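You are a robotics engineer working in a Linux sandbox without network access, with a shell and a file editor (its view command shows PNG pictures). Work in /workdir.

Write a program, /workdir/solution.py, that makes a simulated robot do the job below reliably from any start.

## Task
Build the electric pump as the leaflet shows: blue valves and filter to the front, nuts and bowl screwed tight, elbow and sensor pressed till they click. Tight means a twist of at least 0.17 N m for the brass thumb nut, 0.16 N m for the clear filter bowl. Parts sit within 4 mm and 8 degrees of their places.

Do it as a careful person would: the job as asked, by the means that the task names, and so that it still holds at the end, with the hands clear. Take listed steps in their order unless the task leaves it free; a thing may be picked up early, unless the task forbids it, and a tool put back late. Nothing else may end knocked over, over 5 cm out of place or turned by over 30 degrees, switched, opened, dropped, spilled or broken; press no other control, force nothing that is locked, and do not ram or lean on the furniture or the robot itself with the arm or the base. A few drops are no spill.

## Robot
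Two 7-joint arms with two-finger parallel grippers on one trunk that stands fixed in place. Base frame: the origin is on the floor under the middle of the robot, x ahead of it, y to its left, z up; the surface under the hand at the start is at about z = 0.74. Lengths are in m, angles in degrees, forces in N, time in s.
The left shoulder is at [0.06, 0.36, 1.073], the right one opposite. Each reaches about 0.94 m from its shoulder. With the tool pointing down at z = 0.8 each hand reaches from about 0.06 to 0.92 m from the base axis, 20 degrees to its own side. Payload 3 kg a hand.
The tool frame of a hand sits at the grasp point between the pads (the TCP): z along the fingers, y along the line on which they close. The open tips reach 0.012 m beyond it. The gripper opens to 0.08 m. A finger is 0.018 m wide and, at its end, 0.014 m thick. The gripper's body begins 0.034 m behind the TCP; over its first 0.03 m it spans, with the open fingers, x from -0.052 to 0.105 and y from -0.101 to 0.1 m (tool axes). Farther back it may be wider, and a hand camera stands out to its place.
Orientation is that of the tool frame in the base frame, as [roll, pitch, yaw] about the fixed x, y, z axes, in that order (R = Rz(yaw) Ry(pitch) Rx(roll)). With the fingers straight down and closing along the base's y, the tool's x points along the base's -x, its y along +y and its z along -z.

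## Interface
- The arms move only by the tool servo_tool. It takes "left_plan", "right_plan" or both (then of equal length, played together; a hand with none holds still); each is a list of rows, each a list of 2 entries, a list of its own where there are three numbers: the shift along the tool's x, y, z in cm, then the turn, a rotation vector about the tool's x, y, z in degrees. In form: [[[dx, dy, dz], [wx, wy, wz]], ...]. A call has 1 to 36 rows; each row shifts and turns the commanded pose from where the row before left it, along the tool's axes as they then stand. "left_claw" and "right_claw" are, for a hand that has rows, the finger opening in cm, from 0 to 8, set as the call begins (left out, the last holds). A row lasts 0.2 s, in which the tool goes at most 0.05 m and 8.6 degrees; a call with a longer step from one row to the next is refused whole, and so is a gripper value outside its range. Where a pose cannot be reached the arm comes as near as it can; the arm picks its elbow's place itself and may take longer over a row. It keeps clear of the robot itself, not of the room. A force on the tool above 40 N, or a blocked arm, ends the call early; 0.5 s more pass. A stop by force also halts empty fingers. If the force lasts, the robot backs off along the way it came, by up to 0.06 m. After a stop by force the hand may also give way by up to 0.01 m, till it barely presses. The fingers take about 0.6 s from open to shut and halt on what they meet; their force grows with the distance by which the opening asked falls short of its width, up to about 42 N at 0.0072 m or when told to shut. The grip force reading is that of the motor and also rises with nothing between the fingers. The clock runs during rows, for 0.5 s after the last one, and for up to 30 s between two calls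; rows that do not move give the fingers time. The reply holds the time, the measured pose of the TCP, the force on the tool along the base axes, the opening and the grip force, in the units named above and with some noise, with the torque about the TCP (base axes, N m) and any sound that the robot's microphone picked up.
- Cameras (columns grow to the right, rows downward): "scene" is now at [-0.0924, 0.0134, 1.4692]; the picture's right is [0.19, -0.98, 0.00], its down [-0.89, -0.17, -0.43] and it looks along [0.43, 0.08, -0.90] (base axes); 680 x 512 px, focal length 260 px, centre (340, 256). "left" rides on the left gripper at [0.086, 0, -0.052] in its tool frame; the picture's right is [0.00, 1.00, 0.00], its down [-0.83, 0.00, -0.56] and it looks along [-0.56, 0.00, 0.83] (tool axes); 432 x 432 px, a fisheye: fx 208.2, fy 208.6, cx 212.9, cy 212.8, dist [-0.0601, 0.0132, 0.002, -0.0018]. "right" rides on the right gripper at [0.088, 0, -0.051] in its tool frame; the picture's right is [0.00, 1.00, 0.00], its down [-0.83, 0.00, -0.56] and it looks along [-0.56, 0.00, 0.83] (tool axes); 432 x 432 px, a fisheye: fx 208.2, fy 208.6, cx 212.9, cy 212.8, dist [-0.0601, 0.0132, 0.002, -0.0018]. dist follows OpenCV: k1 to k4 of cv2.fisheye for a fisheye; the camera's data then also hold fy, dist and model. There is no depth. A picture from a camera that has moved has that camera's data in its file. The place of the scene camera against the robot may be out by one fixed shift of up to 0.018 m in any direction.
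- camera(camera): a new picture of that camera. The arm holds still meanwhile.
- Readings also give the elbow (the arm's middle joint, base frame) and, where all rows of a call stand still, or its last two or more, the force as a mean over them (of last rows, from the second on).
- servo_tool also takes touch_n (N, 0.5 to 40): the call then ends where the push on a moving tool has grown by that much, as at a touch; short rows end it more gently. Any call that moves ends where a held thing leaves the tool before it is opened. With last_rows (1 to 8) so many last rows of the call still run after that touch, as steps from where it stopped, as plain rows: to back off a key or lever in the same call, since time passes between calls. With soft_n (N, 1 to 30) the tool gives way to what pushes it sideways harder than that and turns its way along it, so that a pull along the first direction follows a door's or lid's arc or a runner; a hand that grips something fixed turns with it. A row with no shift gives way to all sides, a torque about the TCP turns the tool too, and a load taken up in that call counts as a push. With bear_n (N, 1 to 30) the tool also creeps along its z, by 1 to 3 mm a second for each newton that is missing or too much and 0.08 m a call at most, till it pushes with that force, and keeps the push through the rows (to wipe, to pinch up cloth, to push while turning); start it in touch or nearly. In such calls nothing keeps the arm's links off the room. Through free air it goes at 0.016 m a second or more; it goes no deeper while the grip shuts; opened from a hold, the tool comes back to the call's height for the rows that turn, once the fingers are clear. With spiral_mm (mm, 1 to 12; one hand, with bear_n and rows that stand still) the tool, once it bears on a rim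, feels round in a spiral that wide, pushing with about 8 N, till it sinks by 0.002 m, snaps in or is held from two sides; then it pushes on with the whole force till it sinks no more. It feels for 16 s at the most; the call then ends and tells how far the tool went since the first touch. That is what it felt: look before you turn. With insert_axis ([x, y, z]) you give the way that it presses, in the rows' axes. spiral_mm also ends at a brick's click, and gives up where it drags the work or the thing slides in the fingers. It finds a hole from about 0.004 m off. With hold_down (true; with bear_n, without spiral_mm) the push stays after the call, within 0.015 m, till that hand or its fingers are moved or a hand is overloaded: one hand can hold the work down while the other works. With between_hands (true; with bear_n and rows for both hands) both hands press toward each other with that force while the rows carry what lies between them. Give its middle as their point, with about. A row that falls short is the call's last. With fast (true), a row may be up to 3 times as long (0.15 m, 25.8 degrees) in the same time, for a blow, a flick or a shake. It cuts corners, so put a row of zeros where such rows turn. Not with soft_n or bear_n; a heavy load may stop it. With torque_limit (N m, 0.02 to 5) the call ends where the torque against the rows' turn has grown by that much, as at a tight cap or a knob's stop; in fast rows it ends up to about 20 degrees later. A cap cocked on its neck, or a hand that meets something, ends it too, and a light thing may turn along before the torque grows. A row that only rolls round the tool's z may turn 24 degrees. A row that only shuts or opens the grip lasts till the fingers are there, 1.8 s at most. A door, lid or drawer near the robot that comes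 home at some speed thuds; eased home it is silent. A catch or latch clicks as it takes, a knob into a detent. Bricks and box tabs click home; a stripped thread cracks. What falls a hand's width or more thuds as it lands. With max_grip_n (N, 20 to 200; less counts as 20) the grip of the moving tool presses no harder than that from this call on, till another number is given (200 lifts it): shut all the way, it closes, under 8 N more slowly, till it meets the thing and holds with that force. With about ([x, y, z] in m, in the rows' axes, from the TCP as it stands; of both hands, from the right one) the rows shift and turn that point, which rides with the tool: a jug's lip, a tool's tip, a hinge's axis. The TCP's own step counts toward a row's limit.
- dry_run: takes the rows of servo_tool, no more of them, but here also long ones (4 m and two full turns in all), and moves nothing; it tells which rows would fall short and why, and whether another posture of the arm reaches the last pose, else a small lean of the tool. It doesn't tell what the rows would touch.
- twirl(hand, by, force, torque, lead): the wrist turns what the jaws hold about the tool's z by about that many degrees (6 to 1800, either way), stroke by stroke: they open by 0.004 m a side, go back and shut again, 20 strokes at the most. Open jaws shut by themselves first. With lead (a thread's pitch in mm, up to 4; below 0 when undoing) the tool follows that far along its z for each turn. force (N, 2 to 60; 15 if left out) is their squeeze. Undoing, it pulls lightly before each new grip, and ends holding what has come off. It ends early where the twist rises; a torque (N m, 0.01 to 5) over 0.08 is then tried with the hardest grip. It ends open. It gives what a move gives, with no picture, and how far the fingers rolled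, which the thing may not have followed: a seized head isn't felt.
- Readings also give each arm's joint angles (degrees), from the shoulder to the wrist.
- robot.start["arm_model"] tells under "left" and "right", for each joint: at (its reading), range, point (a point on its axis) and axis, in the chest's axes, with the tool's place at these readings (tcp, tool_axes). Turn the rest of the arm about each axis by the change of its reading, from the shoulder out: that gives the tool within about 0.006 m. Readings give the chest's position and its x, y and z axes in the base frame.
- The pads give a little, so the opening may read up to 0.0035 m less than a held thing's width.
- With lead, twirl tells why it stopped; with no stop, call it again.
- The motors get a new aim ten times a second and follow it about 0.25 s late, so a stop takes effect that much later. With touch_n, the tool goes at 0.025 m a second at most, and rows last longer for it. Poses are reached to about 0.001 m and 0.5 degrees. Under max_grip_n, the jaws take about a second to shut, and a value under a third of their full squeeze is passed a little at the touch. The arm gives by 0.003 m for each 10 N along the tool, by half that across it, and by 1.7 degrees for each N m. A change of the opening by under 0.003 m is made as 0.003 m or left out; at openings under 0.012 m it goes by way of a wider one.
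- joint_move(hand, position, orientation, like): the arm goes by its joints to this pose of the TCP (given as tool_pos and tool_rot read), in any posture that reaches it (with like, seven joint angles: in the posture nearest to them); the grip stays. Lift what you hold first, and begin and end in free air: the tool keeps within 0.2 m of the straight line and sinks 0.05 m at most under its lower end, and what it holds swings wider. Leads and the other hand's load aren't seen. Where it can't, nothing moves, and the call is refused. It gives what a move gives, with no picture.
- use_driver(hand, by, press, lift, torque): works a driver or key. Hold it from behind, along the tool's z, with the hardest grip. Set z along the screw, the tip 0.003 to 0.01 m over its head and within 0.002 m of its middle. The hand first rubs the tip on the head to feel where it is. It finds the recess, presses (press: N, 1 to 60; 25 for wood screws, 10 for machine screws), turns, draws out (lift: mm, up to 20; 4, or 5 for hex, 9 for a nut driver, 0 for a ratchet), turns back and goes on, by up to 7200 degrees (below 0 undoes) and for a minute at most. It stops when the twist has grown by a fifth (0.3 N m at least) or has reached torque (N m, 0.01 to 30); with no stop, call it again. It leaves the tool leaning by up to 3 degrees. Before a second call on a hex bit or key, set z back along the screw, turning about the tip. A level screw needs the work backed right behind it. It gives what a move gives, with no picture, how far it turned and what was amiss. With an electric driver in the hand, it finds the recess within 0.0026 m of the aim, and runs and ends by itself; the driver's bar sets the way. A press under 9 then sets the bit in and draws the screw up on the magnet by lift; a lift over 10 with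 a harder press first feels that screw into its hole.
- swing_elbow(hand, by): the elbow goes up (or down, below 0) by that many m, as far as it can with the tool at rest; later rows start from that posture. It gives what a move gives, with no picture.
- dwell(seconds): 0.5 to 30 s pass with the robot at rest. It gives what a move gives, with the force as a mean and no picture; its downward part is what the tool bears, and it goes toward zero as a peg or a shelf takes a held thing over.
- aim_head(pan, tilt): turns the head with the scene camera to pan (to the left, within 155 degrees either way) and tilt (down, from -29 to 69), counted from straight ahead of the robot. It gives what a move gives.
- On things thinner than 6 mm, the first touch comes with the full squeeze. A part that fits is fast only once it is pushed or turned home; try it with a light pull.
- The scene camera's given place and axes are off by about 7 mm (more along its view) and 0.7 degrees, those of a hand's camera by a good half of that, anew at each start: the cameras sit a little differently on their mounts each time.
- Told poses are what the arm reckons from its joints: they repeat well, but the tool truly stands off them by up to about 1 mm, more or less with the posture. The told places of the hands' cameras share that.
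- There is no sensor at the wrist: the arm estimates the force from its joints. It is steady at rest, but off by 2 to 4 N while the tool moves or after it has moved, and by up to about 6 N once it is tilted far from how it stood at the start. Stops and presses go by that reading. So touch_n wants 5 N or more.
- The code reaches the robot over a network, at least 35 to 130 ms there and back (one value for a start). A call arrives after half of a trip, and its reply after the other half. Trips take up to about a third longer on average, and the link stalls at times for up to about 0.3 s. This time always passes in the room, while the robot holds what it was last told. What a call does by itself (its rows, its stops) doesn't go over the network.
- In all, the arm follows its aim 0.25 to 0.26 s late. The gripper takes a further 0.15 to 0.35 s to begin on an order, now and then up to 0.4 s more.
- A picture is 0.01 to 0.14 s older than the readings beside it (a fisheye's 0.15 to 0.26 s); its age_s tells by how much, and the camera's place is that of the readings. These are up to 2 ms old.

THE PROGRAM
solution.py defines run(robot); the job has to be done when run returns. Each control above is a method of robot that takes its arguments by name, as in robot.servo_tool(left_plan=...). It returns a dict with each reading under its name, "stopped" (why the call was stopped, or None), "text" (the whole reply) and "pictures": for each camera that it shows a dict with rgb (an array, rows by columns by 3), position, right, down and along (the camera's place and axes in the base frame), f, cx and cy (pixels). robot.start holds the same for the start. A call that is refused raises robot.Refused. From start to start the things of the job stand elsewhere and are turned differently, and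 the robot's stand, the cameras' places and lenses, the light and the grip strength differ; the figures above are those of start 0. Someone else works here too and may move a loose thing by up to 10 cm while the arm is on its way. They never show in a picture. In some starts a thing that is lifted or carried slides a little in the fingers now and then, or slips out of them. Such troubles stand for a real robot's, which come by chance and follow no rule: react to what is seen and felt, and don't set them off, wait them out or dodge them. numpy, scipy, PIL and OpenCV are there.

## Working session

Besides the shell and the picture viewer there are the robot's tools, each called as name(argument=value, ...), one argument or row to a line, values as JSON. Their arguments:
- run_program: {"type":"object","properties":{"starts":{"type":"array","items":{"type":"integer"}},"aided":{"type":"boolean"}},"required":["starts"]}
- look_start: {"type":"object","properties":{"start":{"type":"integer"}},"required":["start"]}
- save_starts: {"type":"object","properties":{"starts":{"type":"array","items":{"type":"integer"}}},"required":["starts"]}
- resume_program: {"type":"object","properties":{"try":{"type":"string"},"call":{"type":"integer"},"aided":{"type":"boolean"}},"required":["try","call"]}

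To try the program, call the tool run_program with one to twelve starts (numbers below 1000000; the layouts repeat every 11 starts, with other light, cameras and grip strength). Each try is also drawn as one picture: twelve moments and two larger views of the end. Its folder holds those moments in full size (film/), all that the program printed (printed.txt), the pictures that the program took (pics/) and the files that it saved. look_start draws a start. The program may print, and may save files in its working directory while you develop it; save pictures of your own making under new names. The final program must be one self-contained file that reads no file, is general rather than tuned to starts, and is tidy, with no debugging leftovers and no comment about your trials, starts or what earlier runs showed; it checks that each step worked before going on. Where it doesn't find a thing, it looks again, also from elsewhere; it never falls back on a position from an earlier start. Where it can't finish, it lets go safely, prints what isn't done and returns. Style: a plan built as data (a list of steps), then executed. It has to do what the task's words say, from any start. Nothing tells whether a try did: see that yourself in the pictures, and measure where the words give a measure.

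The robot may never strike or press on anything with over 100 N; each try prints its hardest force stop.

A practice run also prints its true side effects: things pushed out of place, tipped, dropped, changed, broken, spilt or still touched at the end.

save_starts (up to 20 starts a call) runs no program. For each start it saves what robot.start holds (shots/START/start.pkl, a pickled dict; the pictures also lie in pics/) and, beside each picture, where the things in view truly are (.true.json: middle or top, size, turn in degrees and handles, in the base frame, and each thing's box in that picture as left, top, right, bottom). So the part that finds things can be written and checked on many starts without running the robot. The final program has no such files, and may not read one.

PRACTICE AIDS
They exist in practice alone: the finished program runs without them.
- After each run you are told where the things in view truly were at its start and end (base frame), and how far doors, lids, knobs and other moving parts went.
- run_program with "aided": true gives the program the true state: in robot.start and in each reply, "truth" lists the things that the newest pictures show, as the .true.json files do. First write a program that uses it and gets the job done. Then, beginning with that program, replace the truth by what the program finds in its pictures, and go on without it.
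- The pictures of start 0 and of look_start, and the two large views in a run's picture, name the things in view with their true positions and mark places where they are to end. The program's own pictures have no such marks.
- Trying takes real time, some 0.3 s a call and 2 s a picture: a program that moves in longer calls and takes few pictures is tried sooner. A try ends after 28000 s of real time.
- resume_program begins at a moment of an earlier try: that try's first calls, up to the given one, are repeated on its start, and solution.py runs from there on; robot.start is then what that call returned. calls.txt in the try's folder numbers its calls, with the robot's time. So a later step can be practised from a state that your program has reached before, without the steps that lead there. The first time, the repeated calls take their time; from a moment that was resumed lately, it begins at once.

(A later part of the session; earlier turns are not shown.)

```bash
cd /workdir; cat src/a_geometry.py src/b_models.py
```

```text
"""Builds the electric pump of the leaflet.

Lengths are in mm and angles in degrees; a pose is a 4 x 4 matrix in the base frame unless
its name says otherwise.  Every part is described by a few solids.  The same description is
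used to find the part in pictures, to choose a grasp and to keep the hands clear of it.
"""
import collections
import contextlib
import functools
import itertools
from dataclasses import dataclass, field

import cv2
import numpy as np
from scipy.spatial.transform import Rotation


# ---------------------------------------------------------------- poses

X, Y, Z = np.eye(3)
DOWN = np.diag([-1.0, 1.0, -1.0, 1.0])


class Trouble(Exception):
    """Something did not go as it should."""


def unit(v):
    return v / np.maximum(np.linalg.norm(v, axis=-1, keepdims=True), 1e-9)


def shift(*v):
    m = np.eye(4)
    m[:3, 3] = np.ravel(v)
    return m


def turn(axis, angle=1.0):
    m = np.eye(4)
    m[:3, :3] = cv2.Rodrigues(np.radians(np.asarray(axis, float) * angle))[0]
    return m


def inverse(m):
    return np.linalg.inv(m)


def apply(m, points):
    return np.asarray(points) @ m[:3, :3].T + m[:3, 3]


def rotvec(m):
    return Rotation.from_matrix(m[:3, :3]).as_rotvec(degrees=True)


def angle_between(a, b):
    return np.degrees(np.arctan2(np.linalg.norm(np.cross(a, b), axis=-1), (a * b).sum(-1)))


def heading(v):
    return np.degrees(np.arctan2(v[1], v[0]))


def raised(pose, height):
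    return shift(0, 0, height) @ pose


def swing(a, b):
    """The shortest rotation that takes direction a to direction b."""
    axis = np.cross(a, b)
    return turn(unit(axis) if np.linalg.norm(axis) > 1e-6 else X, angle_between(a, b))


def nudge(pose, x, pivot):
    """The pose shifted by x[:3] and turned by x[3:] about the pivot."""
    return shift(pivot + x[:3]) @ turn(x[3:]) @ shift(-pivot) @ pose


def distance(a, b):
    return float(np.linalg.norm(a[:3, 3] - b[:3, 3]))


def swerve(a, b):
    """The angle by which two poses are turned against each other."""
    return float(np.linalg.norm(rotvec(inverse(a) @ b)))


# ---------------------------------------------------------------- shapes

def spaced(length, step):
    n = max(1, round(length / step))
    return (np.arange(n) + 0.5) / n


def passing(points, rays, centre, radius):
    """The numbers of the rays that come within the radius of the centre."""
    way = centre - points
    along = np.maximum(np.einsum("ij,ij->i", way, rays), 0)
    return np.flatnonzero(np.einsum("ij,ij->i", way, way) - along ** 2 < radius ** 2)


class Solid:
    """A convex prism along the z of its frame.

    It keeps its planes, samples of its edges (point, direction, the two faces' normals,
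    crease) and samples of its skin (point, normal).  Without height it is a painted patch
    or the mouth of a hole on the face of another solid.
    """

    def __init__(self, outline, z0, z1, paint, frame=None, step=2.0, lines="bts"):
        self.paint, self.patch, self.step = paint, z0 == z1, step
        frame = np.eye(4) if frame is None else frame
        low, high = (np.c_[outline, np.full(len(outline), z)] for z in (z0, z1))
        sides = np.roll(low, -1, 0) - low
        normals = unit(np.cross(sides, Z))
        planes = np.c_[np.vstack([normals, Z, -Z]), np.r_[(normals * low).sum(1), z1, -z0]]
        edges, skin = [np.zeros((0, 13))], [np.zeros((0, 6))]

        def add(target, points, *rest):
            target.append(np.c_[points, np.tile(np.hstack(rest), (len(points), 1))])

        levels = np.outer(spaced(z1 - z0, step), Z * (z1 - z0))
        for i, (side, normal) in enumerate(zip(sides, normals)):
            along = np.outer(spaced(np.linalg.norm(side), step), side)
            if "t" in lines:
                add(edges, high[i] + along, unit(side), Z if self.patch else normal, Z, 1)
            if self.patch:
                continue
            if "b" in lines:
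                add(edges, low[i] + along, unit(side), normal, -Z, 1)
            if "s" in lines:
                add(edges, low[i] + levels, Z, normals[i - 1], normal, normal @ normals[i - 1] < 0.8)
            add(skin, (low[i] + along[:, None] + levels).reshape(-1, 3), normal)
        span = np.ptp(outline, axis=0)
        grid = np.stack(np.meshgrid(*(spaced(s, step) * s for s in span)), -1).reshape(-1, 2) + outline.min(0)
        grid = grid[(grid @ planes[:-2, :2].T < planes[:-2, 3]).all(1)]
        if not self.patch:
            add(skin, np.c_[grid, np.full(len(grid), z1)], Z)
            add(skin, np.c_[grid, np.full(len(grid), z0)], -Z)
        r = frame[:3, :3].T
        edges, skin = np.vstack(edges), np.vstack(skin)
        self.edges = np.c_[apply(frame, edges[:, :3]), edges[:, 3:6] @ r, edges[:, 6:9] @ r,
                           edges[:, 9:12] @ r, edges[:, 12]]
        self.skin = np.c_[apply(frame, skin[:, :3]), skin[:, 3:] @ r]
        self.corners = apply(frame, np.vstack([low, high]))
        self.normals = planes[:, :3] @ r
        self.offsets = planes[:, 3] + self.normals @ frame[:3, 3]
        self.centre = (self.corners.min(0) + self.corners.max(0)) / 2
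        self.radius = np.linalg.norm(self.corners - self.centre, axis=1).max()

    def gap(self, points):
        """How far the points lie outside the solid; below zero inside."""
        return (points @ self.normals.T - self.offsets).max(-1)

    def crosses(self, points, rays):
        """Which of the rays that leave the points pass through the solid."""
        near = passing(points, rays, self.centre, self.radius)
        hit = np.zeros(len(points), bool)
        if len(near):
            rate = rays[near] @ self.normals.T + 1e-9
            t = (self.offsets - 0.05 - points[near] @ self.normals.T) / rate
            hit[near] = np.where(rate > 0, t, 1e9).min(1) - np.where(rate < 0, t, 0).max(1, initial=0) > 0.4
        return hit


def cylinder(radius, z0, z1, paint, at=(0, 0), **more):
    n = int(np.clip(radius * 2.5, 16, 40))
    a = spaced(n, 1) * 2 * np.pi
    return Solid(np.c_[np.cos(a), np.sin(a)] * radius + at, z0, z1, paint, **more)


def block(length, width, z0, z1, paint, at=(0, 0), corner=0, **more):
    outline = []
    for k, signs in enumerate([(1, 1), (-1, 1), (-1, -1), (1, -1)]):
        for a in np.radians(90 * k + (np.linspace(0, 90, 5) if corner else np.zeros(1))):
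            outline.append(signs * (np.array([length, width]) / 2 - corner) + corner * np.array([np.cos(a), np.sin(a)]))
    return Solid(np.array(outline) + at, z0, z1, paint, **more)


def disc(radius, z, paint=None, at=(0, 0), under=False):
    """A round patch facing up, or down if under; without paint, a hole."""
    frame = shift(*at, z) @ turn(X, 180 * under)
    return cylinder(radius, 0, 0, paint, frame=frame)


def bore(radius, z0, z1, at=(0, 0)):
    return [disc(radius, z0, at=at, under=True), disc(radius, z1, at=at)]


class Shape:
    """Solids and patches that move as one."""

    def __init__(self, *pieces):
        self.pieces = pieces
        self.solids = [s for s in pieces if not s.patch]
        self.edges = np.vstack([s.edges for s in pieces])
        skin = np.vstack([s.skin for s in self.solids])
        paint = np.concatenate([np.full(len(s.skin), s.paint, object) for s in self.solids])
        outside = np.all([s.gap(skin[:, :3] + 0.2 * skin[:, 3:]) > 0 for s in self.solids], axis=0)
        for s in pieces:
            if s.patch:
                paint[s.gap(skin[:, :3]) < 0.05] = s.paint
        self.corners = np.vstack([s.corners for s in self.solids])
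        self.low, self.high = self.corners.min(0), self.corners.max(0)
        random = np.random.default_rng(0)
        areas = np.concatenate([np.full(len(s.skin), s.step ** 2) for s in self.solids])
        order = np.argsort(random.exponential(1 / areas))
        painted = order[(outside & np.array([p in PAINTS for p in paint]))[order]][:400]
        self.skin = skin[painted]
        self.paint = np.array([PAINTS.index(p) for p in paint[painted]], int)
        self.few_edges = random.permutation(self.edges)[:400]
        self.centre = (self.low + self.high) / 2
        self.radius = np.linalg.norm(self.corners - self.centre, axis=1).max()

    def hides(self, points, eye):
        rays = unit(eye - points)
        hit = np.zeros(len(points), bool)
        near = passing(points, rays, self.centre, self.radius)
        for solid in self.solids if len(near) else ():
            hit[near] |= solid.crosses(points[near], rays[near])
        return hit

    def edges_seen(self, eye, few=False):
        e = self.few_edges if few else self.edges
        ray = eye - e[:, :3]
        first, second = (e[:, 6:9] * ray).sum(1) > 0, (e[:, 9:12] * ray).sum(1) > 0
        e = e[(first ^ second) | (first & second & (e[:, 12] > 0))]
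        return e[~self.hides(e[:, :3], eye)]

    def skin_seen(self, eye):
        """Points seen on the skin, their paints and how squarely they face the eye."""
        facing = (unit(eye - self.skin[:, :3]) * self.skin[:, 3:]).sum(1)
        keep = np.flatnonzero(facing > 0.15)
        keep = keep[~self.hides(self.skin[keep, :3], eye)]
        return self.skin[keep, :3], self.paint[keep], facing[keep]

    def halo(self, eye, width):
        """Points that are seen just outside the outline."""
        e = self.few_edges
        ray = unit(eye - e[:, :3])
        rim = np.flatnonzero(((e[:, 6:9] * ray).sum(1) > 0) ^ ((e[:, 9:12] * ray).sum(1) > 0))
        across = unit(np.cross(e[rim, 3:6], ray[rim]))
        points = e[rim, :3] + width * across * np.sign((across * (e[rim, 6:9] + e[rim, 9:12])).sum(1, keepdims=True))
        return points[~self.hides(points - 2 * self.radius * ray[rim], eye)]

    def meets(self, points):
        points = points[((points > self.low) & (points < self.high)).all(1)]
        return len(points) > 0 and any(s.gap(points).min() < 0 for s in self.solids)


# ---------------------------------------------------------------- the kit

# How the materials look: mean, spread and correlation of lightness, redness and blueness (log scale).
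COLOURS = [
    ("wood", (4.38, 0.36, -0.47), (0.241, 0.036, 0.057), (-0.2, 0.2, -0.6)),
    ("wood", (4.73, 0.33, -0.41), (0.166, 0.034, 0.046), (0.0, 0.0, -0.3)),
    ("mat", (4.79, -0.16, -0.12), (0.223, 0.022, 0.018), (0.0, -0.1, 0.1)),
    ("brass", (4.36, 0.25, -0.81), (0.306, 0.115, 0.229), (-0.3, 0.4, -0.8)),
    ("brass", (5.00, 0.16, -0.64), (0.231, 0.107, 0.209), (-0.3, 0.2, -0.9)),
    ("orange", (4.42, 0.61, -0.76), (0.286, 0.084, 0.181), (-0.3, 0.4, -0.8)),
    ("orange", (4.86, 0.54, -0.52), (0.180, 0.060, 0.090), (-0.3, 0.5, -0.5)),
    ("steel", (4.64, 0.09, -0.10), (0.267, 0.033, 0.039), (-0.2, 0.4, -0.5)),
    ("grey", (4.28, 0.12, -0.12), (0.377, 0.076, 0.081), (-0.5, 0.5, -0.9)),
    ("grey", (4.54, 0.04, -0.05), (0.226, 0.022, 0.024), (0.0, 0.1, -0.1)),
    ("black", (3.59, 0.07, -0.07), (0.235, 0.033, 0.029), (-0.1, 0.1, 0.2)),
    ("black", (3.61, 0.02, -0.14), (0.429, 0.132, 0.075), (-0.5, 0.2, -0.7)),
    ("cream", (4.96, 0.13, -0.29), (0.242, 0.025, 0.031), (-0.1, 0.3, -0.2)),
    ("cream", (4.60, 0.18, -0.31), (0.393, 0.074, 0.097), (-0.5, 0.6, -0.7)),
    ("white", (5.00, 0.04, -0.10), (0.315, 0.054, 0.029), (0.4, 0.3, -0.1)),
    ("clear", (4.91, -0.02, -0.06), (0.191, 0.044, 0.040), (0.0, 0.1, -0.7)),
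    ("clear", (4.70, -0.05, -0.08), (0.258, 0.037, 0.029), (0.4, 0.5, 0.4)),
    ("blue", (4.28, -0.32, 0.40), (0.342, 0.101, 0.072), (0.7, -0.3, -0.7)),
    ("blue", (4.36, -0.24, 0.18), (0.331, 0.063, 0.105), (0.5, -0.3, -0.7)),
    ("red", (4.24, 0.86, -0.14), (0.335, 0.133, 0.047), (-0.4, 0.5, -0.1)),
    ("red", (4.34, 0.42, -0.13), (0.350, 0.215, 0.031), (-0.3, 0.4, -0.3)),
    ("green", (4.23, -0.59, -0.53), (0.297, 0.146, 0.118), (0.5, 0.2, 0.7)),
    ("board", (4.59, 0.19, -0.31), (0.307, 0.044, 0.059), (-0.4, 0.3, -0.8)),
    ("motor", (3.96, -0.19, 0.12), (0.283, 0.095, 0.081), (-0.1, 0.4, -0.8)),
    ("gauze", (4.49, -0.07, -0.12), (0.258, 0.043, 0.032), (0.4, 0.3, 0.3)),
    ("chrome", (4.67, 0.25, -0.12), (0.275, 0.112, 0.049), (-0.3, 0.5, -0.6)),
    ("chrome", (4.24, 0.33, -0.33), (0.286, 0.052, 0.119), (-0.3, 0.6, -0.6)),
    ("seal", (4.69, 0.31, -0.11), (0.274, 0.089, 0.050), (-0.6, 0.6, -0.7)),
    ("paper", (4.92, 0.09, -0.13), (0.301, 0.031, 0.040), (-0.3, 0.4, -0.5)),
]
PAINTS = list(dict.fromkeys(row[0] for row in COLOURS))
BACKGROUND = {"wood": 0.4, "mat": 0.25, "paper": 0.06}

STUDS = [(-42, 0), (42, 0)]
SIDEWAYS = turn(Y, 90)


@dataclass(frozen=True)
class Hold:
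    """Where the pads may close on a part: a stretch of its z, seen along the closing line."""
    width: float
    z: tuple
    at: tuple = (0, 0)
    closing: tuple = None
    length: float = 0
    cost: float = 0


@dataclass(frozen=True, eq=False)
class Kind:
    """A kind of part.  Its z points up as it sits in the pump, with the foot at zero."""
    name: str
    shape: Shape
    paints: tuple
    holds: tuple
    rests: tuple
    turns: int = 0
    two_faced: bool = False


def slab(height, paint):
    return [block(104, 56, 0, height, paint, corner=6, step=3)] + [d for at in STUDS for d in bore(3.3, 0, height, at)]


def tilts(*angles):
    return tuple((a, 0) for a in angles)


def valve(paint):
    shape = Shape(cylinder(3.4, 0, 6.4, paint, step=1.2), cylinder(7.6, 6.4, 8.4, paint, step=1.2),
                  cylinder(6.2, 8.4, 16.6, paint, step=1.2))
    return Kind(paint + " valve", shape, (paint,), (Hold(12.4, (8.4, 16.6)),), tilts(0, 101, 180, 57))


HUB = Kind("hub", Shape(cylinder(13.2, 0, 2.8, "brass"), cylinder(10.4, 2.8, 16.5, "brass"), *bore(4.4, 0, 16.5)),
           ("brass",), (Hold(20.8, (4, 16.5)),), tilts(0, 101, 180, 30))
BEARING = Kind("bearing", Shape(cylinder(17.5, 0, 10.8, "chrome", step=1.5),
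                                *[disc(r, z, paint, under=z == 0) for z in (0, 10.8)
                                  for r, paint in ((15.4, "seal"), (13.3, "chrome"), (11, None))]),
               ("seal", "chrome"), (Hold(35, (0, 10.8)),), tilts(0, 90, 20), two_faced=True)
HOUSING = Kind("housing", Shape(*slab(19.7, "grey"), *bore(19.7, 0, 19.7)),
               ("grey",), (Hold(56, (0, 19.7), closing=(90,), length=90),), tilts(0, 90), 2, True)
DIAPHRAGM = Kind("diaphragm", Shape(*slab(4.8, "black"), *bore(8.4, 0, 4.8, (-16, 0)), *bore(8.4, 0, 4.8, (16, 0))),
                 ("black",), (Hold(56, (0, 4.8), closing=(90,), length=90),), tilts(0), 2, True)
PISTON = Kind("piston", Shape(cylinder(7.6, 0, 5, "orange"), cylinder(11.9, 5, 14.6, "orange")),
              ("orange",), (Hold(24, (5, 14.6)),), tilts(0, 90, 180, 49, 20))
PLATE = Kind("valve plate", Shape(*slab(17.8, "cream"),
                                  *[disc(r, 17.8, paint, (x, y)) for x in (-16, 16)
                                    for y, ring in ((-12, "blue"), (12, "red")) for r, paint in ((9, ring), (3.5, None))],
                                  *[disc(13, 0, at=(x, 0), under=True) for x in (-16, 16)]),
             ("cream", "blue", "red"), (Hold(56, (0, 17.8), closing=(90,), length=90),), tilts(0, 180, 90, -90), 1)
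BLUE_VALVE, RED_VALVE = valve("blue"), valve("red")
BARB = shift(0, -48, 10) @ inverse(SIDEWAYS)
HEAD = Kind("pump head", Shape(*slab(19.8, "black"), cylinder(11, 19.8, 26.8, "black"), disc(6.3, 26.8),
                               cylinder(14, 0, 27.4, "black", (0, 41)), disc(13.9, 27.4, "red", (0, 41)),
                               disc(9.3, 27.4, None, (0, 41)),
                               cylinder(21.3, 0, 23, "black", (0, -48)), cylinder(17.2, 23, 31.3, "black", (0, -48)),
                               disc(13.3, 31.3, at=(0, -48)),
                               cylinder(7, 21.5, 26, "blue", frame=BARB), cylinder(5, 26, 41.5, "black", frame=BARB)),
            ("black",), (Hold(56, (0, 19.8), (36, 0), (90,), 20),), tilts(0, 177), 1)
NUT = Kind("thumb nut", Shape(cylinder(7.3, 0, 5, "brass"), cylinder(12.5, 5, 14.6, "brass"), *bore(3.2, 0, 14.6)),
           ("brass",), (Hold(25, (5, 14.6)),), tilts(0, 90, 180, 44, 20))
FILTER = Kind("filter", Shape(cylinder(12.8, 0, 35.8, "gauze"),
                              *[disc(r, z, paint, under=z == 0) for z in (0, 35.8)
                                for r, paint in ((12.75, "white"), (10.4, None))]),
              ("white", "gauze"), (Hold(25, (16, 35.8)), Hold(25, (8, 28), cost=1)), tilts(0, 90), two_faced=True)
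BOWL = Kind("bowl", Shape(cylinder(21.3, 0, 8, "gauze"), cylinder(21.5, 8, 35.3, "clear", lines="ts"), disc(18, 0, under=True)),
            ("clear",), (Hold(43, (16, 35.3)), Hold(43, (9, 27), cost=1)), tilts(0, 90, 180))
SPOUT = shift(0, 0, 30.5) @ SIDEWAYS
ELBOW = Kind("elbow", Shape(cylinder(7.5, 0, 14, "white"), cylinder(11.1, 14, 38.8, "white"),
                            cylinder(7, 12, 16, "red", frame=SPOUT), cylinder(5.5, 16, 32, "white", frame=SPOUT)),
             ("white",), (Hold(22.2, (14, 38.8), closing=(90, 75, 105)), Hold(43, (26, 35), (10.5, 0), (0,), cost=2),
                          Hold(22.2, (14, 23), closing=(0,), cost=3)), ((0, 0), (90, 10), (-90, 10), (180, 0)), 1)
SENSOR = Kind("sensor", Shape(cylinder(5.7, 0, 8, "brass"), cylinder(12.9, 8, 27.5, "green"),
                              *[block(5, 0.8, 27.5, 34, "brass", (0, y), step=0.6, lines="ts") for y in (-5, 5)]),
              ("green",), (Hold(26, (8, 27.5), closing=tuple(range(0, 180, 30))),),
              ((0, 0), (90, 0), (90, 45), (90, 90), (90, 135), (150, 0)), 2)


# ---------------------------------------------------------------- the work place

# The motor stand.  Its frame is the pump's: origin on the motor plate, x to the right, y to the back.
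STAND = Shape(block(103, 55.5, -4, 0, "steel", step=3), cylinder(3.8, 0, 14, "steel", lines="s"),
              *[cylinder(2.8, 0, 79.5, "steel", at, lines="s") for at in STUDS],
              cylinder(30, -80, -4, "motor", step=4, lines="bs"), block(140, 84, -100, -80, "board", step=4),
              *[disc(4, -80, "steel", (x, y)) for x in (-60, 60) for y in (-32, 32)])
STAND_HEIGHT = 101
TABLE_HEIGHT = 740
MAT_SIZE = (270, 310)
MAT_HEIGHT = 8
CUPS = [(7, 8, (x, -120)) for x in (-100, -45, 10, 65)] + [(11.5, 15, (100, -60)), (9, 8, (100, 5))]
CUP_FLOOR, RAILS = MAT_HEIGHT + 1.5, (-60, 110, MAT_HEIGHT + 8)
MAT = Shape(block(*MAT_SIZE, 0, MAT_HEIGHT, "mat", step=8, lines="t"),
            *[cylinder(r, MAT_HEIGHT, MAT_HEIGHT + h, None, at, lines="") for r, h, at in CUPS],
            *[block(4, 60, MAT_HEIGHT, MAT_HEIGHT + 8, None, (x, 110), lines="") for x in (-90, -30)])
LEAFLET = Shape(block(428, 303, -2, 0, "paper", (0, 151.5), frame=turn(X, 60), step=8, lines="t"))
LEAFLET_ROOM = Shape(*[block(440, 204 - 5 * k, 0, 8.7 * (k + 1), None, (0, 98 + 2.5 * k), step=200) for k in range(32)])


def finger_pads(opening):
    return Shape(*[block(16.6, 8.15, -7, 8.3, "black", (0, side * (opening / 2 + 4)), step=1.2) for side in (1, -1)])


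@functools.cache
def hand_screen(opening):
    """What a hand hides from its own camera."""
    parts = [block(length, outer - inner, z0, z1, None, (0, side * (opening + inner + outer) / 2), step=50)
             for length, inner, outer, z0, z1 in ((18, 0, 15, -8, 9.5), (22, 3, 26, -36, -8)) for side in (1, -1)]
    return Shape(*parts, block(40, 210, -120, -33, None, step=50))
```

```bash
cd /workdir; cat src/c_vision.py src/c_vision2.py
```

```text
# ---------------------------------------------------------------- pictures

TONE_STEPS = 30000
COLOUR_LOW, COLOUR_STEP, COLOUR_CELLS = np.array([2.0, -1.2, -1.8]), np.array([0.2, 0.025, 0.025]), (19, 110, 110)


@functools.cache
def paint_table():
    """For each paint and each colour, how far the colour speaks for the paint, from -1 to 1."""
    colours = (COLOUR_LOW + COLOUR_STEP * np.indices(COLOUR_CELLS).reshape(3, -1).T).astype(np.float32)
    densities = np.zeros((len(PAINTS), len(colours)), np.float32)
    for paint, mean, spread, (a, b, c) in COLOURS:
        root = np.linalg.cholesky(np.outer(spread, spread) * [[1, a, b], [a, 1, c], [b, c, 1]])
        far = np.square((colours - mean) @ np.linalg.inv(root).T).sum(1)
        rows = sum(row[0] == paint for row in COLOURS)
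        densities[PAINTS.index(paint)] += 0.075 / rows / root.diagonal().prod() * (1 + far / 4) ** -3.5
    shares = np.array([BACKGROUND.get(paint, 0.015) for paint in PAINTS], np.float32)
    return np.clip(np.log(densities / (shares @ densities + 0.002)) / 3, -1, 1).astype(np.float16)


@dataclass
class Eye:
    """What has been learnt about a camera: its offset from the told place and its colour cast."""
    fix: np.ndarray = field(default_factory=lambda: np.eye(4))
    cast: np.ndarray = field(default_factory=lambda: np.zeros(3))


class Picture:
    """One picture, with its lens, the place of its camera and, if it rides on one, the hand."""

    def __init__(self, data, eye, tool=None, opening=0):
        self.rgb, self.eye, self.tool, self.opening = np.asarray(data["rgb"]), eye, tool, opening
        self.focal = np.float32([data["f"], data.get("fy", data["f"])])
        self.middle = np.float32([data["cx"], data["cy"]])
        self.dist = np.float32([1, *data["dist"]])[::-1] if data.get("model") == "fisheye" else None
        self.told = shift(np.array(data["position"]) * 1000)
        self.told[:3, :3] = Rotation.from_matrix(np.array([data["right"], data["down"], data["along"]]).T).as_matrix()
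        self.tones = cv2.GaussianBlur((np.sqrt(self.rgb / 255) * TONE_STEPS).astype(np.uint16), (0, 0), 0.6)

    @property
    def camera(self):
        return self.told @ self.eye.fix

    def pixels(self, q):
        """Where points given in the camera's frame appear."""
        if self.dist is None:
            return q[..., :2] / np.maximum(q[..., 2:], 1e-6) * self.focal + self.middle
        r = np.hypot(q[..., 0], q[..., 1]) + 1e-9
        t = np.minimum(np.arctan2(r, q[..., 2]), 1.4)
        return q[..., :2] * (t * np.polyval(self.dist, t * t) / r)[..., None] * self.focal + self.middle

    def project(self, points):
        return self.pixels(apply(inverse(self.camera), points))

    def rays(self, uv):
        xy = (np.asarray(uv, float) - self.middle) / self.focal
        if self.dist is None:
            return unit(np.concatenate([xy, np.ones_like(xy[..., :1])], -1)) @ self.camera[:3, :3].T
        d = t = np.linalg.norm(xy, axis=-1, keepdims=True) + 1e-9
        for _ in range(6):
            t = d / np.polyval(self.dist, np.minimum(t * t, 2))
        return np.concatenate([xy * np.sin(t) / d, np.cos(t)], -1) @ self.camera[:3, :3].T

    def on_level(self, uv, z):
        ray, eye = self.rays(uv), self.camera[:3, 3]
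        return eye + ray * (z - eye[2]) / np.minimum(ray[..., 2:], -1e-3)

    def inside(self, uv):
        size = np.array(self.rgb.shape[1::-1])
        if self.dist is not None:
            return np.linalg.norm(uv - size / 2, axis=-1) < size[0] / 2 - 10
        return ((uv > 3) & (uv < size - 4)).all(-1)

    def free(self, q, screens=()):
        """Which points, given in the camera's frame, lie in the picture and are not hidden."""
        clear = self.inside(self.pixels(q))
        if screens is not None:
            own = [] if self.tool is None else [(hand_screen(round(self.opening)), self.tool)]
            for shape, pose in own + list(screens):
                back = inverse(pose) @ self.camera
                clear &= ~shape.hides(apply(back, q), back[:3, 3])
        return clear

    def outline(self, shape, pose, screens=(), few=False):
        """The edges seen of a shape that has this pose in the camera's frame: points, pixels, normals."""
        edges = shape.edges_seen(inverse(pose)[:3, 3], few)
        edges = edges[self.free(apply(pose, edges[:, :3]), screens)]
        uv = self.pixels(apply(pose, edges[:, :3]))
        along = unit(self.pixels(apply(pose, edges[:, :3] + 0.1 * edges[:, 3:6])) - uv)
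        return edges[:, :3], uv, along[:, ::-1] * (-1, 1)

    def nearest_edges(self, uv, normals, reach):
        """For each pixel the offset to the best edge along its normal, and how clear that edge is."""
        steps = np.arange(-reach - 1, reach + 1.01, 0.5)
        profile = 0
        for side in (-1, 0, 1):
            at = (uv + side * normals[:, ::-1] * (-1, 1))[:, None] + steps[:, None] * normals[:, None]
            profile = profile + cv2.remap(self.tones, at.astype(np.float32), None, cv2.INTER_CUBIC) / (3 * TONE_STEPS)
        slope = np.linalg.norm(profile[:, 2:] - profile[:, :-2], axis=2)
        before, here, after = slope[:, :-2], slope[:, 1:-1], slope[:, 2:]
        peak = (here >= before) & (here >= after)
        merit = peak * np.minimum(here, 0.08) * np.exp(-0.5 * (steps[2:-2] / (0.8 * reach)) ** 2)
        best = np.arange(len(uv)), merit.argmax(1)
        a, b, c = before[best], here[best], after[best]
        weight = peak[best] * np.clip((b - 0.008) / 0.03, 0, 1)
        offset = steps[2:-2][best[1]] + 0.25 * (a - c) / np.minimum(a - 2 * b + c, -1e-6)
        return np.where(weight > 0, offset, 0), weight

    def lines(self):
        """For eight directions, how clearly an edge faces that way at each pixel, from 0 to 255."""
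        tones = cv2.GaussianBlur(self.tones.astype(np.float32) / TONE_STEPS, (0, 0), 0.6)
        gx, gy = (cv2.Sobel(tones, cv2.CV_32F, *d, scale=0.125) for d in ((1, 0), (0, 1)))
        xx, xy, yy = (gx * gx).sum(2), (gx * gy).sum(2), (gy * gy).sum(2)
        total = xx + yy + 1e-9
        strength = 255 * total / (total + 0.012 ** 2)
        shares = ((xx * np.cos(a) ** 2 + xy * np.sin(2 * a) + yy * np.sin(a) ** 2) / total
                  for a in np.arange(8, dtype=np.float32) * np.pi / 8)
        return np.array([(strength * np.square(share * share)).astype(np.uint8) for share in shares])

    def colours(self):
        """Lightness, redness and blueness of each pixel.  A red at its limit counts as somewhat more."""
        c = cv2.GaussianBlur(self.rgb.astype(np.float32), (0, 0), 0.6)
        c[..., 0] += 4 * np.maximum(c[..., 0] - 245, 0) * (c[..., 1] < 200)
        c = np.log(c + 6)
        return np.stack([c.mean(2), c[..., 0] - c[..., 1], c[..., 2] - c[..., 1]], 2)

    def colour_cells(self):
        cells = np.rint((self.colours() - self.eye.cast - COLOUR_LOW) / COLOUR_STEP).astype(int)
        return np.ravel_multi_index(np.moveaxis(cells, 2, 0), COLOUR_CELLS, mode="clip").astype(np.int32)

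    def index(self, uv):
        height, width = self.rgb.shape[:2]
        uv = (uv + 0.5).astype(int)
        return np.clip(uv[..., 1], 0, height - 1), np.clip(uv[..., 0], 0, width - 1)

    def line_match(self, uv, normals):
        layers = np.rint(np.arctan2(normals[:, 1], normals[:, 0]) / (np.pi / 8)).astype(int) % 8
        return self.lines[(layers, *self.index(uv))] / 255

    def paint_match(self, uv, paints):
        return paint_table()[paints, self.colour_cells[self.index(uv)]].astype(np.float32)

    def match(self, shape, pose, offsets, screens):
        """How well the picture shows the shape at the pose moved by each offset, and how much that counts."""
        local = inverse(self.camera) @ pose
        eye = inverse(local)[:3, 3]
        pixel = np.linalg.norm(eye - shape.centre) / self.focal[0]
        moves = (offsets @ self.camera[:3, :3])[:, None].astype(np.float32)

        def shown(points):
            return self.pixels(apply(local, points).astype(np.float32) + moves)

        skin, paints, facing = shape.skin_seen(eye)
        halo = shape.halo(eye, 1.5 + 1.5 * pixel)
        free = self.free(apply(local, np.vstack([skin, halo])), screens)
        halo, weights = halo[free[len(skin):]][:50], facing * free[:len(skin)]
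        edges, _, normals = self.outline(shape, local, screens, few=True)
        if min(len(edges), len(halo)) < 4 or weights.sum() < 0.25 * facing.sum():
            return np.zeros(len(offsets)), 0
        use = np.flatnonzero(weights)[:90]
        inside = self.paint_match(shown(skin[use]), paints[use]) @ weights[use] / weights[use].sum()
        outside = np.maximum(self.paint_match(shown(halo), np.bincount(paints).argmax()), 0).mean(1)
        lines = self.line_match(shown(edges[:110]), normals[:110]).mean(1)
        return 0.7 * lines + 0.4 * inside - 0.3 * outside, weights.sum() / facing.sum() / pixel


def fit_edges(sightings, spread, reaches):
    """Finds the parameters that lay model edges on picture edges.

    sightings(x) lists (picture, shape, pose in the camera's frame, screens); spread holds
    how far each parameter is expected to go from zero.
    """
    spread = np.maximum(np.asarray(spread, float), 1e-4)
    x, free = np.zeros(len(spread)), np.flatnonzero(spread > 1e-3)
    for reach in reaches:
        now = sightings(x)
        moved = [sightings(x + 0.02 * np.eye(len(x))[i]) for i in free]
        errors, weights, slopes = [], [], []
        for k, (picture, shape, pose, screens) in enumerate(now):
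            points, uv, normals = picture.outline(shape, pose, screens)
            if len(points) < 5:
                continue
            offset, weight = picture.nearest_edges(uv, normals, reach)
            errors.append(offset)
            weights.append(weight)
            slopes.append(np.array([((picture.pixels(apply(m[k][2], points)) - uv) * normals).sum(1) / 0.02
                                    for m in moved]).T)
        if not errors:
            break
        errors, weights, slopes = np.concatenate(errors), np.concatenate(weights), np.vstack(slopes)
        step, prior = np.zeros(len(free)), spread[free] ** -2.0
        for _ in range(8):
            left = errors - slopes @ step
            w = 0.5 * weights / (1 + (left / (0.3 * reach)) ** 2)
            normal = slopes.T @ (slopes * w[:, None]) + np.diag(prior)
            step = np.linalg.solve(normal, slopes.T @ (w * errors) - prior * x[free])
        x[free] += step
    return x


def refine(pictures, shape, pose, spread, reaches=(3, 2, 1.5), screens=(), axes=np.eye(3)):
    """The pose after fitting it to the pictures; spread tells how far it may shift along the axes and turn about them."""
    pivot = apply(pose, shape.centre)
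    backs = [inverse(p.camera) for p in pictures]

    def moved(x):
        return nudge(pose, np.r_[axes @ x[:3], axes @ x[3:]], pivot)

    def sightings(x):
        return [(p, shape, back @ moved(x), screens) for p, back in zip(pictures, backs)]

    return moved(fit_edges(sightings, spread, reaches))


def find_pads(pictures):
    """Corrects the place of a hand's camera by the finger pads, which are in all its pictures."""
    eye = pictures[0].eye
    offsets = np.array(list(itertools.product(range(-10, 11), repeat=3)), float)
    mount, merit = inverse(pictures[0].tool) @ pictures[0].told, 0
    for p in pictures:
        points, _, normals = p.outline(finger_pads(p.opening), inverse(mount), None)
        merit = merit + p.line_match(p.pixels(apply(inverse(mount), points[::4] - offsets[:, None])), normals[::4]).mean(1)
    rough = shift(offsets[merit.argmax()]) @ mount

    def sightings(x):
        return [(p, finger_pads(p.opening), inverse(nudge(rough, x, np.zeros(3))), None) for p in pictures]

    x = fit_edges(sightings, [3, 3, 3, 0.4, 0.4, 0.4], (2, 1.5, 1.5))
    eye.fix = inverse(mount) @ nudge(rough, x, np.zeros(3))


def calibrate(pictures, pump, mat):
    """Fits the cameras' places, the stand and the mat to all the pictures together."""
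    eyes = list({id(p.eye): p.eye for p in pictures}.values())
    mounts = [next(inverse(p.tool) @ p.camera for p in pictures if p.eye is eye) for eye in eyes]

    def unpack(x):
        fixes = [inverse(m) @ nudge(m, x[7 + 6 * k:13 + 6 * k], np.zeros(3)) for k, m in enumerate(mounts)]
        return (nudge(pump, np.r_[x[:3], 0, 0, x[3]], pump[:3, 3]),
                nudge(mat, np.r_[x[4:6], x[2], 0, 0, x[6]], mat[:3, 3]), dict(zip(map(id, eyes), fixes)))

    def sightings(x):
        pump_now, mat_now, fixes = unpack(x)
        seen = []
        for p in pictures:
            back = inverse(p.camera @ fixes[id(p.eye)])
            seen += [(p, finger_pads(p.opening), back @ p.tool, None), (p, STAND, back @ pump_now, ()),
                     (p, MAT, back @ mat_now, [(STAND, pump)])]
        return seen

    x = fit_edges(sightings, [5, 5, 5, 2, 5, 5, 2] + [1, 1, 1, 0.5, 0.5, 0.5] * len(eyes), (4, 3, 2, 1.5, 1.5))
    pump, mat, fixes = unpack(x)
    for eye in eyes:
        eye.fix = eye.fix @ fixes[id(eye)]
    return pump, mat


# ---------------------------------------------------------------- finding things

# Scores of a match between a shape and the pictures.
PLAIN, FAIR, FAINT, POOR, HOPELESS = 0.8, 0.45, 0.38, 0.33, 0.15
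CELL = 3


@dataclass(eq=False)
class Part:
    kind: Kind
    pose: np.ndarray
    score: float = 1
    misses: int = 0

    @property
    def centre(self):
        return apply(self.pose, self.kind.shape.centre)

    @property
    def thing(self):
        return self.kind.shape, self.pose


def better(a, b):
    return b if a is None or b.score > a.score else a


def square(reach, step):
    """Level offsets on a grid."""
    line = np.arange(-int(reach / step), int(reach / step) + 1) * step
    return np.stack(np.meshgrid(line, line, [0.0]), -1).reshape(-1, 3)


def scan(pictures, shape, pose, offsets=np.zeros((1, 3)), screens=()):
    """The best score of a shape over some shifts of a pose, and the pose that has it."""
    scores, weights = zip(*[p.match(shape, pose, offsets, screens) for p in pictures])
    scores = np.dot(weights, scores) / (sum(weights) + 1e-6)
    return scores.max(), shift(offsets[scores.argmax()]) @ pose


def locate(pictures, shape, pose, reach, yaws, screens=()):
    """The score and pose of a large thing that stands within reach of the pose."""
    turned = [nudge(pose, np.r_[0, 0, 0, 0, 0, yaw], pose[:3, 3]) for yaw in yaws]
    rough = sorted((scan(pictures, shape, p, square(reach, 5), screens) for p in turned), key=lambda r: -r[0])
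    fitted = [refine(pictures, shape, p, [8, 8, 0, 0, 0, 3], (6, 4, 3, 2), screens) for _, p in rough[:3]]
    return max((scan(pictures, shape, p, screens=screens) for p in fitted), key=lambda r: r[0])


def find_mat(picture):
    """The rough pose of the nearest green mat in a picture of the whole bench, or None."""
    cells = np.stack(np.meshgrid(np.arange(150, 1150, 5), np.arange(-700, 700, 5), [TABLE_HEIGHT]), -1)[:, :, 0]
    uv = picture.project(cells)
    lightness, redness, _ = np.moveaxis(picture.colours()[picture.index(uv)], 2, 0)
    seen = picture.inside(uv) & (lightness > np.median(lightness) - 0.3)
    green = np.uint8(seen & (redness < np.percentile(redness[seen], 3) + 0.06))
    green = cv2.morphologyEx(cv2.morphologyEx(green, cv2.MORPH_OPEN, np.ones((3, 3))), cv2.MORPH_CLOSE, np.ones((9, 9)))
    count, labels = cv2.connectedComponents(green)
    boxes = [cv2.minAreaRect(np.float32(cells[labels == k][:, :2])) for k in range(1, count)]
    boxes = [box for box in boxes if np.abs(np.sort(box[1]) - MAT_SIZE).max() < 55]
    if not boxes:
        return None
    centre, _, angle = min(boxes, key=lambda box: np.hypot(*box[0]))
    return shift(*centre, TABLE_HEIGHT) @ turn(Z, (angle + 45) % 90 - 135)


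def learn_cast(pictures, mat):
    """Takes a camera's colour cast from how it shows the mat."""
    points, seen = apply(mat, square(100, 8) + Z * MAT_HEIGHT), []
    for p in pictures:
        free = p.free(apply(inverse(p.camera), points))
        seen.append(p.colours()[p.index(p.project(points[free]))])
    seen = np.vstack(seen)
    if len(seen) > 100:
        pictures[0].eye.cast = np.median(seen, axis=0) - next(row[1] for row in COLOURS if row[0] == "mat")


def best_views(pictures, point, screens, count):
    seeing = [p for p in pictures if p.free(apply(inverse(p.camera), [point]), screens)[0]]
    return sorted(seeing, key=lambda p: np.linalg.norm(p.camera[:3, 3] - point))[:count]


@functools.cache
def resting_poses(kind, tilt, roll):
    """Poses of a part that rests so on the level z = 0, with its middle over the origin."""
    flat = tilt % 180 == 0
    yaws = [0] if flat and not kind.turns else range(0, 360 // (kind.turns if flat else 1), 12 if kind.turns else 30)
    poses = [turn(Z, yaw) @ turn(X, tilt) @ turn(Z, roll) @ shift(-kind.shape.centre) for yaw in yaws]
    return [shift(0, 0, -apply(pose, kind.shape.corners)[:, 2].min()) @ pose for pose in poses]


def settle(views, kind, pose, screens):
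    """The part fitted to the views: at the height and tilt of the pose, unless it clearly lies otherwise."""
    best = None
    for spread, handicap in (([3, 3, 0, 0, 0, 8], 0), ([2, 2, 3, 0, 0, 5], 0.02), ([2, 2, 3, 10, 10, 5], 0.05)):
        pose = refine(views, kind.shape, pose, spread, (2.5, 1.5) if best else (4, 2.5, 1.5), screens)
        part = Part(kind, pose, scan(views, kind.shape, pose, screens=screens)[0] - handicap)
        best = better(best, part)
    return best


def identify(views, kind, place, levels, screens):
    """The pose near the place that explains the views best as a part of this kind."""
    step = max(1.2 * np.linalg.norm(views[0].camera[:3, 3] - place) / views[0].focal[0], 0.05 * kind.shape.radius)
    reach = 3 + 0.36 * kind.shape.radius
    offsets, best = square(reach, max(step, reach / 6)), None
    for rests, handicap in ((kind.rests[:1], 0), (kind.rests[1:], 0.02)):
        rough = [scan(views[:3], kind.shape, shift(*place[:2], level) @ pose, offsets, screens)
                 for level in levels for rest in rests for pose in resting_poses(kind, *rest)]
        for score, pose in sorted(rough, key=lambda r: -r[0])[:3]:
            if best is None or score > best.score - 0.15:
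                part = settle(views, kind, pose, screens)
                part.score -= handicap
                best = better(best, part)
        if best.score > PLAIN or best.score < HOPELESS:
            break
    return best


def see_held(picture, kind, held, screens):
    """The pose of a part in the tool's frame.  It may have slid down between the pads or swung there."""
    shape, tool = kind.shape, picture.tool
    across = unit(np.cross(tool[:3, 1], Z))
    axes = np.c_[across, tool[:3, 1], np.cross(across, tool[:3, 1])]
    slides = np.arange(-2, 13.0)
    guesses = []
    for tilt in range(-24, 25, 4):
        pose = tool @ shift(0, 0, PAD_MIDDLE) @ turn(Y, tilt) @ shift(0, 0, -PAD_MIDDLE) @ held
        scores = picture.match(shape, pose, np.outer(-slides, axes[:, 2]), screens)[0] - 0.004 * (abs(tilt) + np.abs(slides))
        guesses.append((scores.max(), shift(-slides[scores.argmax()] * axes[:, 2]) @ pose))
    best, spin = Part(kind, tool @ held, POOR), 0 if not kind.turns else 0.5 if kind.holds[0].length else 4
    for pose in [tool @ held] + [pose for _, pose in sorted(guesses, key=lambda g: -g[0])[:2]]:
        pose = refine([picture], shape, pose, [0.7, 0.3, 1.2, 0.3, 1, spin], (3, 2, 1.5), screens, axes)
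        best = better(best, Part(kind, pose, scan([picture], shape, pose, screens=screens)[0] - 0.005 * swerve(pose, tool @ held)))
    return inverse(tool) @ best.pose


def likely_places(pictures, kinds, cells, usable, screens):
    """For each kind, the cells round which the pictures show most of its paints, with their merits."""
    sights, places = {}, {}
    for height in (9, 20):
        points, sights[height] = cells[usable] + Z * height, []
        for p in pictures:
            q = apply(inverse(p.camera), points)
            far = np.linalg.norm(q, axis=1)
            near = np.flatnonzero(far < 480)
            near = near[p.free(q[near], screens)]
            sights[height].append((p, near, p.pixels(q[near]), (300 / far[near]) ** 3))
    for kind in kinds:
        total, weight = np.zeros(usable.sum()), np.full(usable.sum(), 0.1)
        for p, near, uv, share in sights[9 if kind.shape.high[2] < 17 else 20]:
            total[near] += share * np.max([p.paint_match(uv, PAINTS.index(paint)) for paint in kind.paints], axis=0)
            weight[near] += share
        merit = np.zeros(usable.shape, np.float32)
        merit[usable] = np.maximum(total / weight + 0.2, 0)
        size = np.mean((kind.shape.high - kind.shape.low)[:2]) / 2 / CELL
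        merit = cv2.GaussianBlur(merit, (0, 0), 0.65 * size) - 0.7 * cv2.GaussianBlur(merit, (0, 0), 1.5 * size)
        peaks = usable & (merit > 0.02) & (merit == cv2.dilate(merit, np.ones((2 * int(size) + 1,) * 2)))
        places[kind] = sorted(zip(merit[peaks], cells[peaks]), key=lambda peak: -peak[0])
    return places


def overlap(a, b):
    """Whether two parts would lie in one another."""
    if np.linalg.norm(a.centre - b.centre) > a.kind.shape.radius + b.kind.shape.radius:
        return False
    cores = [p.kind.shape.centre + 0.6 * (p.kind.shape.skin[:, :3] - p.kind.shape.centre) for p in (a, b)]
    return any(q.kind.shape.meets(apply(inverse(q.pose) @ p.pose, core)) for p, q, core in zip((a, b), (b, a), cores))
```

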